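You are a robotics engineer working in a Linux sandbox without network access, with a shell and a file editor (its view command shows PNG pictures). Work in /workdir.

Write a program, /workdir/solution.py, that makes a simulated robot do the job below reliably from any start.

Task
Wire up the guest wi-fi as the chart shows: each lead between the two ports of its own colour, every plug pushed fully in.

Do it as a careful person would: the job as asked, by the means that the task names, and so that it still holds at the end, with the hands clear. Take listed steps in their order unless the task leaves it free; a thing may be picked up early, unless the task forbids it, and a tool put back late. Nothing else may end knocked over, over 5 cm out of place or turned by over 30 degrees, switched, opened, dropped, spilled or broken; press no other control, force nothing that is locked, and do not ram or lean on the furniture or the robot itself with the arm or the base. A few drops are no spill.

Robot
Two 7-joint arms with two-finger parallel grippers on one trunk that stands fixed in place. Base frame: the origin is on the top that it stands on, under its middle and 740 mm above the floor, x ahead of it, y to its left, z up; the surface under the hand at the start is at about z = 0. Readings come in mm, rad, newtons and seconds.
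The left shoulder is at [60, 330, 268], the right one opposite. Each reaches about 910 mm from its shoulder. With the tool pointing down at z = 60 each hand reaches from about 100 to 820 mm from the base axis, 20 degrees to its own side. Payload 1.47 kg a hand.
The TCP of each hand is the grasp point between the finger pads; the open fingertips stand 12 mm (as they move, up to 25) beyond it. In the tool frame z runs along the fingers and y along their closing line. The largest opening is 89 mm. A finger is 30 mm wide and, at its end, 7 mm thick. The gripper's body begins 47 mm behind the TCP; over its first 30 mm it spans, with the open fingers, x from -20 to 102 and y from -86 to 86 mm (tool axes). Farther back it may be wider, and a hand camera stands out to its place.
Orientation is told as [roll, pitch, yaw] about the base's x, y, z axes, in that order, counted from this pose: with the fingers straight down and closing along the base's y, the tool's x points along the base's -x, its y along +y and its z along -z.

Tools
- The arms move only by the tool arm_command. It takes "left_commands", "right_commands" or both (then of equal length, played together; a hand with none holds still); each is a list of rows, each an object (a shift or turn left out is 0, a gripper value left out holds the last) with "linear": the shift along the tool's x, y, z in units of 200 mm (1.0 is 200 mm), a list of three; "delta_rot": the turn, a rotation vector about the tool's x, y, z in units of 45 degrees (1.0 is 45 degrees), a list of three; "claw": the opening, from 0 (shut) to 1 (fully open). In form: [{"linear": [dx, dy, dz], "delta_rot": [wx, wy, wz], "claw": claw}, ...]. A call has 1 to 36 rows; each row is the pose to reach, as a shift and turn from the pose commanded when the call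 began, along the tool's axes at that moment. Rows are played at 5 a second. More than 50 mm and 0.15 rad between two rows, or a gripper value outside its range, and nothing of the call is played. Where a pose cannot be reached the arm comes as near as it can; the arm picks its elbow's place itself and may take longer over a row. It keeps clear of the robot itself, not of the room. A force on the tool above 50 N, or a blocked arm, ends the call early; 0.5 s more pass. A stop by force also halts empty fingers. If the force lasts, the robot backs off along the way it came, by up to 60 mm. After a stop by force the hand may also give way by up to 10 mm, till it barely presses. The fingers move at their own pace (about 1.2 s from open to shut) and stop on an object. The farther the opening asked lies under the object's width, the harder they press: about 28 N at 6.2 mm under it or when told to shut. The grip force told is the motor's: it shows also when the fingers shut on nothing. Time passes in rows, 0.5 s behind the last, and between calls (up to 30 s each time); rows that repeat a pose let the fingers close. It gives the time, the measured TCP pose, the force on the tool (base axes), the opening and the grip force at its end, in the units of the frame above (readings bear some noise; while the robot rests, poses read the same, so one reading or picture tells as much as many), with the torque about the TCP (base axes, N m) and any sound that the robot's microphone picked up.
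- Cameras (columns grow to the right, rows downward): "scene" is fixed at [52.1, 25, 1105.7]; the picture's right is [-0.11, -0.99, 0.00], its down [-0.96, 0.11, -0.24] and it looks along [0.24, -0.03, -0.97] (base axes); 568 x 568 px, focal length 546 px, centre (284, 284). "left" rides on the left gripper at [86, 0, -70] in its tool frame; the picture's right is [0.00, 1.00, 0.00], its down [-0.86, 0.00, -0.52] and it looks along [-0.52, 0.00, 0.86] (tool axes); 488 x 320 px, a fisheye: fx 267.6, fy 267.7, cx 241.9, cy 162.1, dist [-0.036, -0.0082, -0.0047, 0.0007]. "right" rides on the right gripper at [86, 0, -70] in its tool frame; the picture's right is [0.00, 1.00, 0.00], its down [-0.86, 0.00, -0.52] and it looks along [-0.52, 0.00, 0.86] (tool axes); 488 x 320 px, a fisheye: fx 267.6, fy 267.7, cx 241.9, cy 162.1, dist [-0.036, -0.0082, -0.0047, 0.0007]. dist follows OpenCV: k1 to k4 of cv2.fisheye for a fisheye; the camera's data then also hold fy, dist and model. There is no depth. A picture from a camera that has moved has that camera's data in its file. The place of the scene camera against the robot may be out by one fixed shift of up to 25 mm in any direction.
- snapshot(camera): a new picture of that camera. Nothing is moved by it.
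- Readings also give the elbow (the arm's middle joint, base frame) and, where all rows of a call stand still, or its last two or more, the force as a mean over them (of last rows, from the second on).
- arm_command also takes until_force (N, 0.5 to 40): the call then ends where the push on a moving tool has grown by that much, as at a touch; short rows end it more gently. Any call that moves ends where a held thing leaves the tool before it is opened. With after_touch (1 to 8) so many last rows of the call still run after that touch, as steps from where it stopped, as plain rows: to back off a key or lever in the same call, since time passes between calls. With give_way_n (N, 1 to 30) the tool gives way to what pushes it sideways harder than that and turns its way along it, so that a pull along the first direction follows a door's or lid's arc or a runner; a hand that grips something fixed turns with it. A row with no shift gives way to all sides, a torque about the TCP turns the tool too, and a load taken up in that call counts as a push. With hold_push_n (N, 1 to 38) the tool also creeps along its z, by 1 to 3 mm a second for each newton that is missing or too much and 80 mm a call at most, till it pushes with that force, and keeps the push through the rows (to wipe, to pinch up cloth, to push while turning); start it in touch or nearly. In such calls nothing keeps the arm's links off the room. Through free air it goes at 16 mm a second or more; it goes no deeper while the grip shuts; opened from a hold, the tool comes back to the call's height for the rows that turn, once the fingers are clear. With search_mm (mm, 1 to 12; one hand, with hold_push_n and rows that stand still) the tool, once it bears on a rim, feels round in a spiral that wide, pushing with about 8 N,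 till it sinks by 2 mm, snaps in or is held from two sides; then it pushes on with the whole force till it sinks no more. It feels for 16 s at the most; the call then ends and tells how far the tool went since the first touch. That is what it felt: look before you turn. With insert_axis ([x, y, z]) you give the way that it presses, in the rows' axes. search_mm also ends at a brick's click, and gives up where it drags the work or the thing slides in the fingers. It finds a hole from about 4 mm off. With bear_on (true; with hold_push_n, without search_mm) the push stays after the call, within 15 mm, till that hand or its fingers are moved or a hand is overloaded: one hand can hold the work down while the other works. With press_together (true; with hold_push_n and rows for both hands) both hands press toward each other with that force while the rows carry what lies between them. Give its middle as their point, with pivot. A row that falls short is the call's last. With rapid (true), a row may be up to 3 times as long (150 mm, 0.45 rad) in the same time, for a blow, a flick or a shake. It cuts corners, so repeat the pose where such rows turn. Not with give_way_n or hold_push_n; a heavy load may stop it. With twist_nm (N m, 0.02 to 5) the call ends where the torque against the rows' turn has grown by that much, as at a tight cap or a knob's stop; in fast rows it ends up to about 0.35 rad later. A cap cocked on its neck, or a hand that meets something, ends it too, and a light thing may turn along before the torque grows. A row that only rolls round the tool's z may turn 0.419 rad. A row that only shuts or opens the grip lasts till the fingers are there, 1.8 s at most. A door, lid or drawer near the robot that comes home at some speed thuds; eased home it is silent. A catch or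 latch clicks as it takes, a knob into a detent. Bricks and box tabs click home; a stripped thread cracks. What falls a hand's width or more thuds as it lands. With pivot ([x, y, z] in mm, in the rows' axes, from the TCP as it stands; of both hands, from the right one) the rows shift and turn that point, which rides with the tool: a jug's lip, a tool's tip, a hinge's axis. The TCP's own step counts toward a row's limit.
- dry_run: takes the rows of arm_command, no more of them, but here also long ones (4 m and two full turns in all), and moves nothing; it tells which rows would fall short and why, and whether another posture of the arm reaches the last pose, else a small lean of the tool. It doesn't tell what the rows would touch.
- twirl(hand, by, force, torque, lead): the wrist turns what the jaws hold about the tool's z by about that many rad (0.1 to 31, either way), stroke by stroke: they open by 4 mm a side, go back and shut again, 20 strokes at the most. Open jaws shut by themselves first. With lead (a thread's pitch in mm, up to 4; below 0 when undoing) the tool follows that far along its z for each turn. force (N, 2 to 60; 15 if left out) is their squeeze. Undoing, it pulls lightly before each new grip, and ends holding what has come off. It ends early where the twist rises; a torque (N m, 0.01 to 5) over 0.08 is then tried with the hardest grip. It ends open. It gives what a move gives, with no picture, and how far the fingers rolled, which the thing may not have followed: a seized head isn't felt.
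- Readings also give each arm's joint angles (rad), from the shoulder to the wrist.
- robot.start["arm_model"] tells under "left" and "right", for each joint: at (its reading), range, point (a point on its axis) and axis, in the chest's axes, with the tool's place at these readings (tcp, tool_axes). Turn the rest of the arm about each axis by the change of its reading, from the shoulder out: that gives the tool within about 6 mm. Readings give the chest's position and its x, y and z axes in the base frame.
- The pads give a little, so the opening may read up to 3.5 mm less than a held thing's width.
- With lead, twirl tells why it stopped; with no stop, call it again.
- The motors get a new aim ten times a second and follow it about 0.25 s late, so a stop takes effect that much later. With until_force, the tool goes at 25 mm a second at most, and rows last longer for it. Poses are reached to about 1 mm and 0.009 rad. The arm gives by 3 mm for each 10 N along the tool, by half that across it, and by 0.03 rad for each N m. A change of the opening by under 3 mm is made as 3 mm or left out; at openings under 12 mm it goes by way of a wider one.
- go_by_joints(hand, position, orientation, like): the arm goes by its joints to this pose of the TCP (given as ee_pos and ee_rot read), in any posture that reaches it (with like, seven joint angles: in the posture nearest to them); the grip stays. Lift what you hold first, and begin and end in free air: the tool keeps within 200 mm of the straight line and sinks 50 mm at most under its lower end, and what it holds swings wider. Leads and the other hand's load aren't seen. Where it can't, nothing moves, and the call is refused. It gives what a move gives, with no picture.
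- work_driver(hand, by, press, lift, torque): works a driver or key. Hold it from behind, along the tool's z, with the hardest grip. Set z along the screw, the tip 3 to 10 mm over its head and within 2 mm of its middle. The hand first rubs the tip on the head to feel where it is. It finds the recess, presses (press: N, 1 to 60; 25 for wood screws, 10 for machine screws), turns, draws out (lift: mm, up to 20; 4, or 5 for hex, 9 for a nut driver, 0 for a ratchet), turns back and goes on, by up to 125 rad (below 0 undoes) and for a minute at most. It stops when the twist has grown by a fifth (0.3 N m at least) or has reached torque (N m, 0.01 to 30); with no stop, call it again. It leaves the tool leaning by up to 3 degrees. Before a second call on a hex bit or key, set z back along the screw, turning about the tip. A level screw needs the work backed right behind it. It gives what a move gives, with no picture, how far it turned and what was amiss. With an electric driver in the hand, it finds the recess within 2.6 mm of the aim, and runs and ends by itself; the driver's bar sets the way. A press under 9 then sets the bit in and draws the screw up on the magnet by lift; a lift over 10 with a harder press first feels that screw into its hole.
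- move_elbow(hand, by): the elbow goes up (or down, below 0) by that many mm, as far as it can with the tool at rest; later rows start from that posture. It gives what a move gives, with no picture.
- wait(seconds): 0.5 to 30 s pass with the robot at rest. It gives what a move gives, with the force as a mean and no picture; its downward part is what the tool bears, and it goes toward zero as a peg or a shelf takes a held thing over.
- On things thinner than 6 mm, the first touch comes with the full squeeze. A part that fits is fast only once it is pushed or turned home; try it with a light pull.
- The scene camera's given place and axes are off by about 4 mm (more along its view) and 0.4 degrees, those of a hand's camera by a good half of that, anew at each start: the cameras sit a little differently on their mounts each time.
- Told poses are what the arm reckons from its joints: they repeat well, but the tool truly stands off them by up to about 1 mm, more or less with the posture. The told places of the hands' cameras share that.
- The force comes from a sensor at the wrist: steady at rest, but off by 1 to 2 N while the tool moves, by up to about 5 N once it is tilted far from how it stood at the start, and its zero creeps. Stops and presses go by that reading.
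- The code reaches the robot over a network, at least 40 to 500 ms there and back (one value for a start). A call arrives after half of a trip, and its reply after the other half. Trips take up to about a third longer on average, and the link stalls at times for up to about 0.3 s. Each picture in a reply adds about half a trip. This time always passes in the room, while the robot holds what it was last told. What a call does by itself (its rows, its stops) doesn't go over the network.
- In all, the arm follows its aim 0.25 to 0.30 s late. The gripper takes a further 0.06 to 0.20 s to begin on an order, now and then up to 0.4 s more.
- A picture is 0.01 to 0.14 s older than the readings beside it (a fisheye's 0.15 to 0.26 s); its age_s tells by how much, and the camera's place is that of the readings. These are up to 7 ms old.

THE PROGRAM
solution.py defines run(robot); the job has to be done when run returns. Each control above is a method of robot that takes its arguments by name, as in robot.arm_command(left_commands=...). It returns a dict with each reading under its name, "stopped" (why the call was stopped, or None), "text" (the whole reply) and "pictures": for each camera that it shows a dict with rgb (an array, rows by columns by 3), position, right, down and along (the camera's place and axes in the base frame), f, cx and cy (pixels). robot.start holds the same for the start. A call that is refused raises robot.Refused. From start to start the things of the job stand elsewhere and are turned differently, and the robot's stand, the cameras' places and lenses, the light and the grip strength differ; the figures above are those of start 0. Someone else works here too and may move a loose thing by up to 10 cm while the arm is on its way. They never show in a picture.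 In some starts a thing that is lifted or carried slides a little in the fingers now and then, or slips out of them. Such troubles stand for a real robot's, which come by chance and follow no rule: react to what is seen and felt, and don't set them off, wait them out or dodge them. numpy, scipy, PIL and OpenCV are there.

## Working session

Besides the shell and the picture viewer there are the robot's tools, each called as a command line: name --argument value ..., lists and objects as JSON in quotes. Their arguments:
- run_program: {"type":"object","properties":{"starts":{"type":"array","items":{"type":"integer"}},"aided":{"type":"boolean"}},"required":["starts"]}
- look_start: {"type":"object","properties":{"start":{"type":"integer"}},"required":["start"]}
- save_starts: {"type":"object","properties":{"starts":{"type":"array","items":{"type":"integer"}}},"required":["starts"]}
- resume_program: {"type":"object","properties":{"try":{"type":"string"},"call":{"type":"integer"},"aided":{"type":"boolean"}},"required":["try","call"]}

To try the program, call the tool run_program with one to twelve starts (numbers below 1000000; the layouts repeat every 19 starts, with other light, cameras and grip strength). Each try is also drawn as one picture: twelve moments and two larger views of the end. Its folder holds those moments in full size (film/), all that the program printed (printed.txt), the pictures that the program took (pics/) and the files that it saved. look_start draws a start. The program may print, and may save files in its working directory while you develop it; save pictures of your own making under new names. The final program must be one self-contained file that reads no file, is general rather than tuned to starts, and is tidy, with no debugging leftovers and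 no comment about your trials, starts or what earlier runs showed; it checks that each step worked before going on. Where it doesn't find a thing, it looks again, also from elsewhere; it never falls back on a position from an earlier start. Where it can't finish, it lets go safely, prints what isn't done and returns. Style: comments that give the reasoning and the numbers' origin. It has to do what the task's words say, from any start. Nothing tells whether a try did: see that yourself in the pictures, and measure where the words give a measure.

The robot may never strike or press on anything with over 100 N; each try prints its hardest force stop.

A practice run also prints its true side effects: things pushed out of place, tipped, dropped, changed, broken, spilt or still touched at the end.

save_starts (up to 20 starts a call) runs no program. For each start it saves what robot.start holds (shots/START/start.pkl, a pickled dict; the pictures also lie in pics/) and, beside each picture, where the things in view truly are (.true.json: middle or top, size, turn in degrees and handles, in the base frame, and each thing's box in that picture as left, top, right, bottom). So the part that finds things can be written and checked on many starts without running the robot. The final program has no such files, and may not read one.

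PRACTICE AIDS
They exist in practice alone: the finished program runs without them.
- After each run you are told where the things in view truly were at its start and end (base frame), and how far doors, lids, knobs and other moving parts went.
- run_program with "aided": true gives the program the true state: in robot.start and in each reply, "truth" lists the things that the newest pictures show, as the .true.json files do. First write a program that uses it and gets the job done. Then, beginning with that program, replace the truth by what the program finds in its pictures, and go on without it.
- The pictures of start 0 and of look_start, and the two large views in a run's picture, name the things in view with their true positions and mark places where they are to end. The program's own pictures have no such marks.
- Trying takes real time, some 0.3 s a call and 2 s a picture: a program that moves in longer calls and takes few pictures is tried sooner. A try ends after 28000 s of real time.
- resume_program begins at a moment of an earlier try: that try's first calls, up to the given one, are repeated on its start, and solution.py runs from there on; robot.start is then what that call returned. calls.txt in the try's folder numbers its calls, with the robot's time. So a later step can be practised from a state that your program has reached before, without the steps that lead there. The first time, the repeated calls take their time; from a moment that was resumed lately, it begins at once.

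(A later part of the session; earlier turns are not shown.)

View /tmp/end_114011.png

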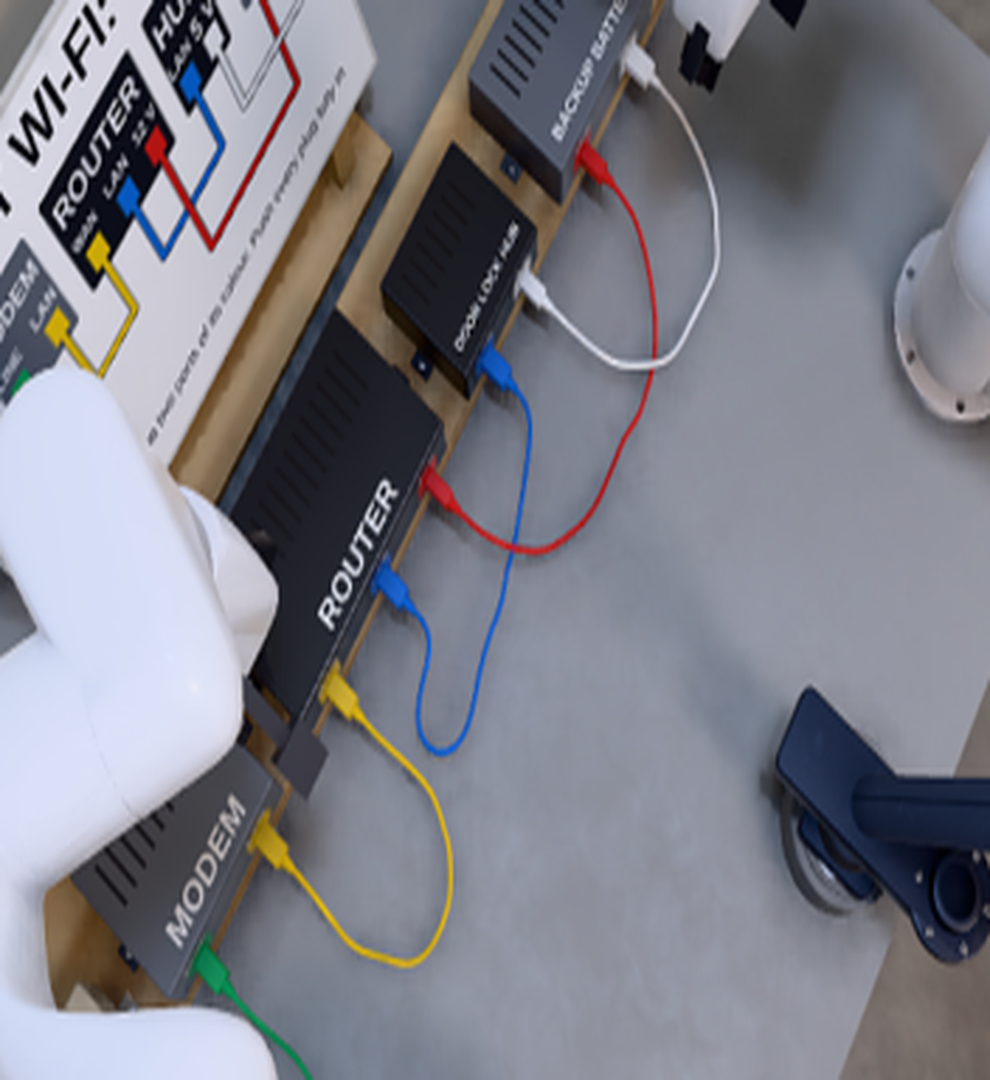

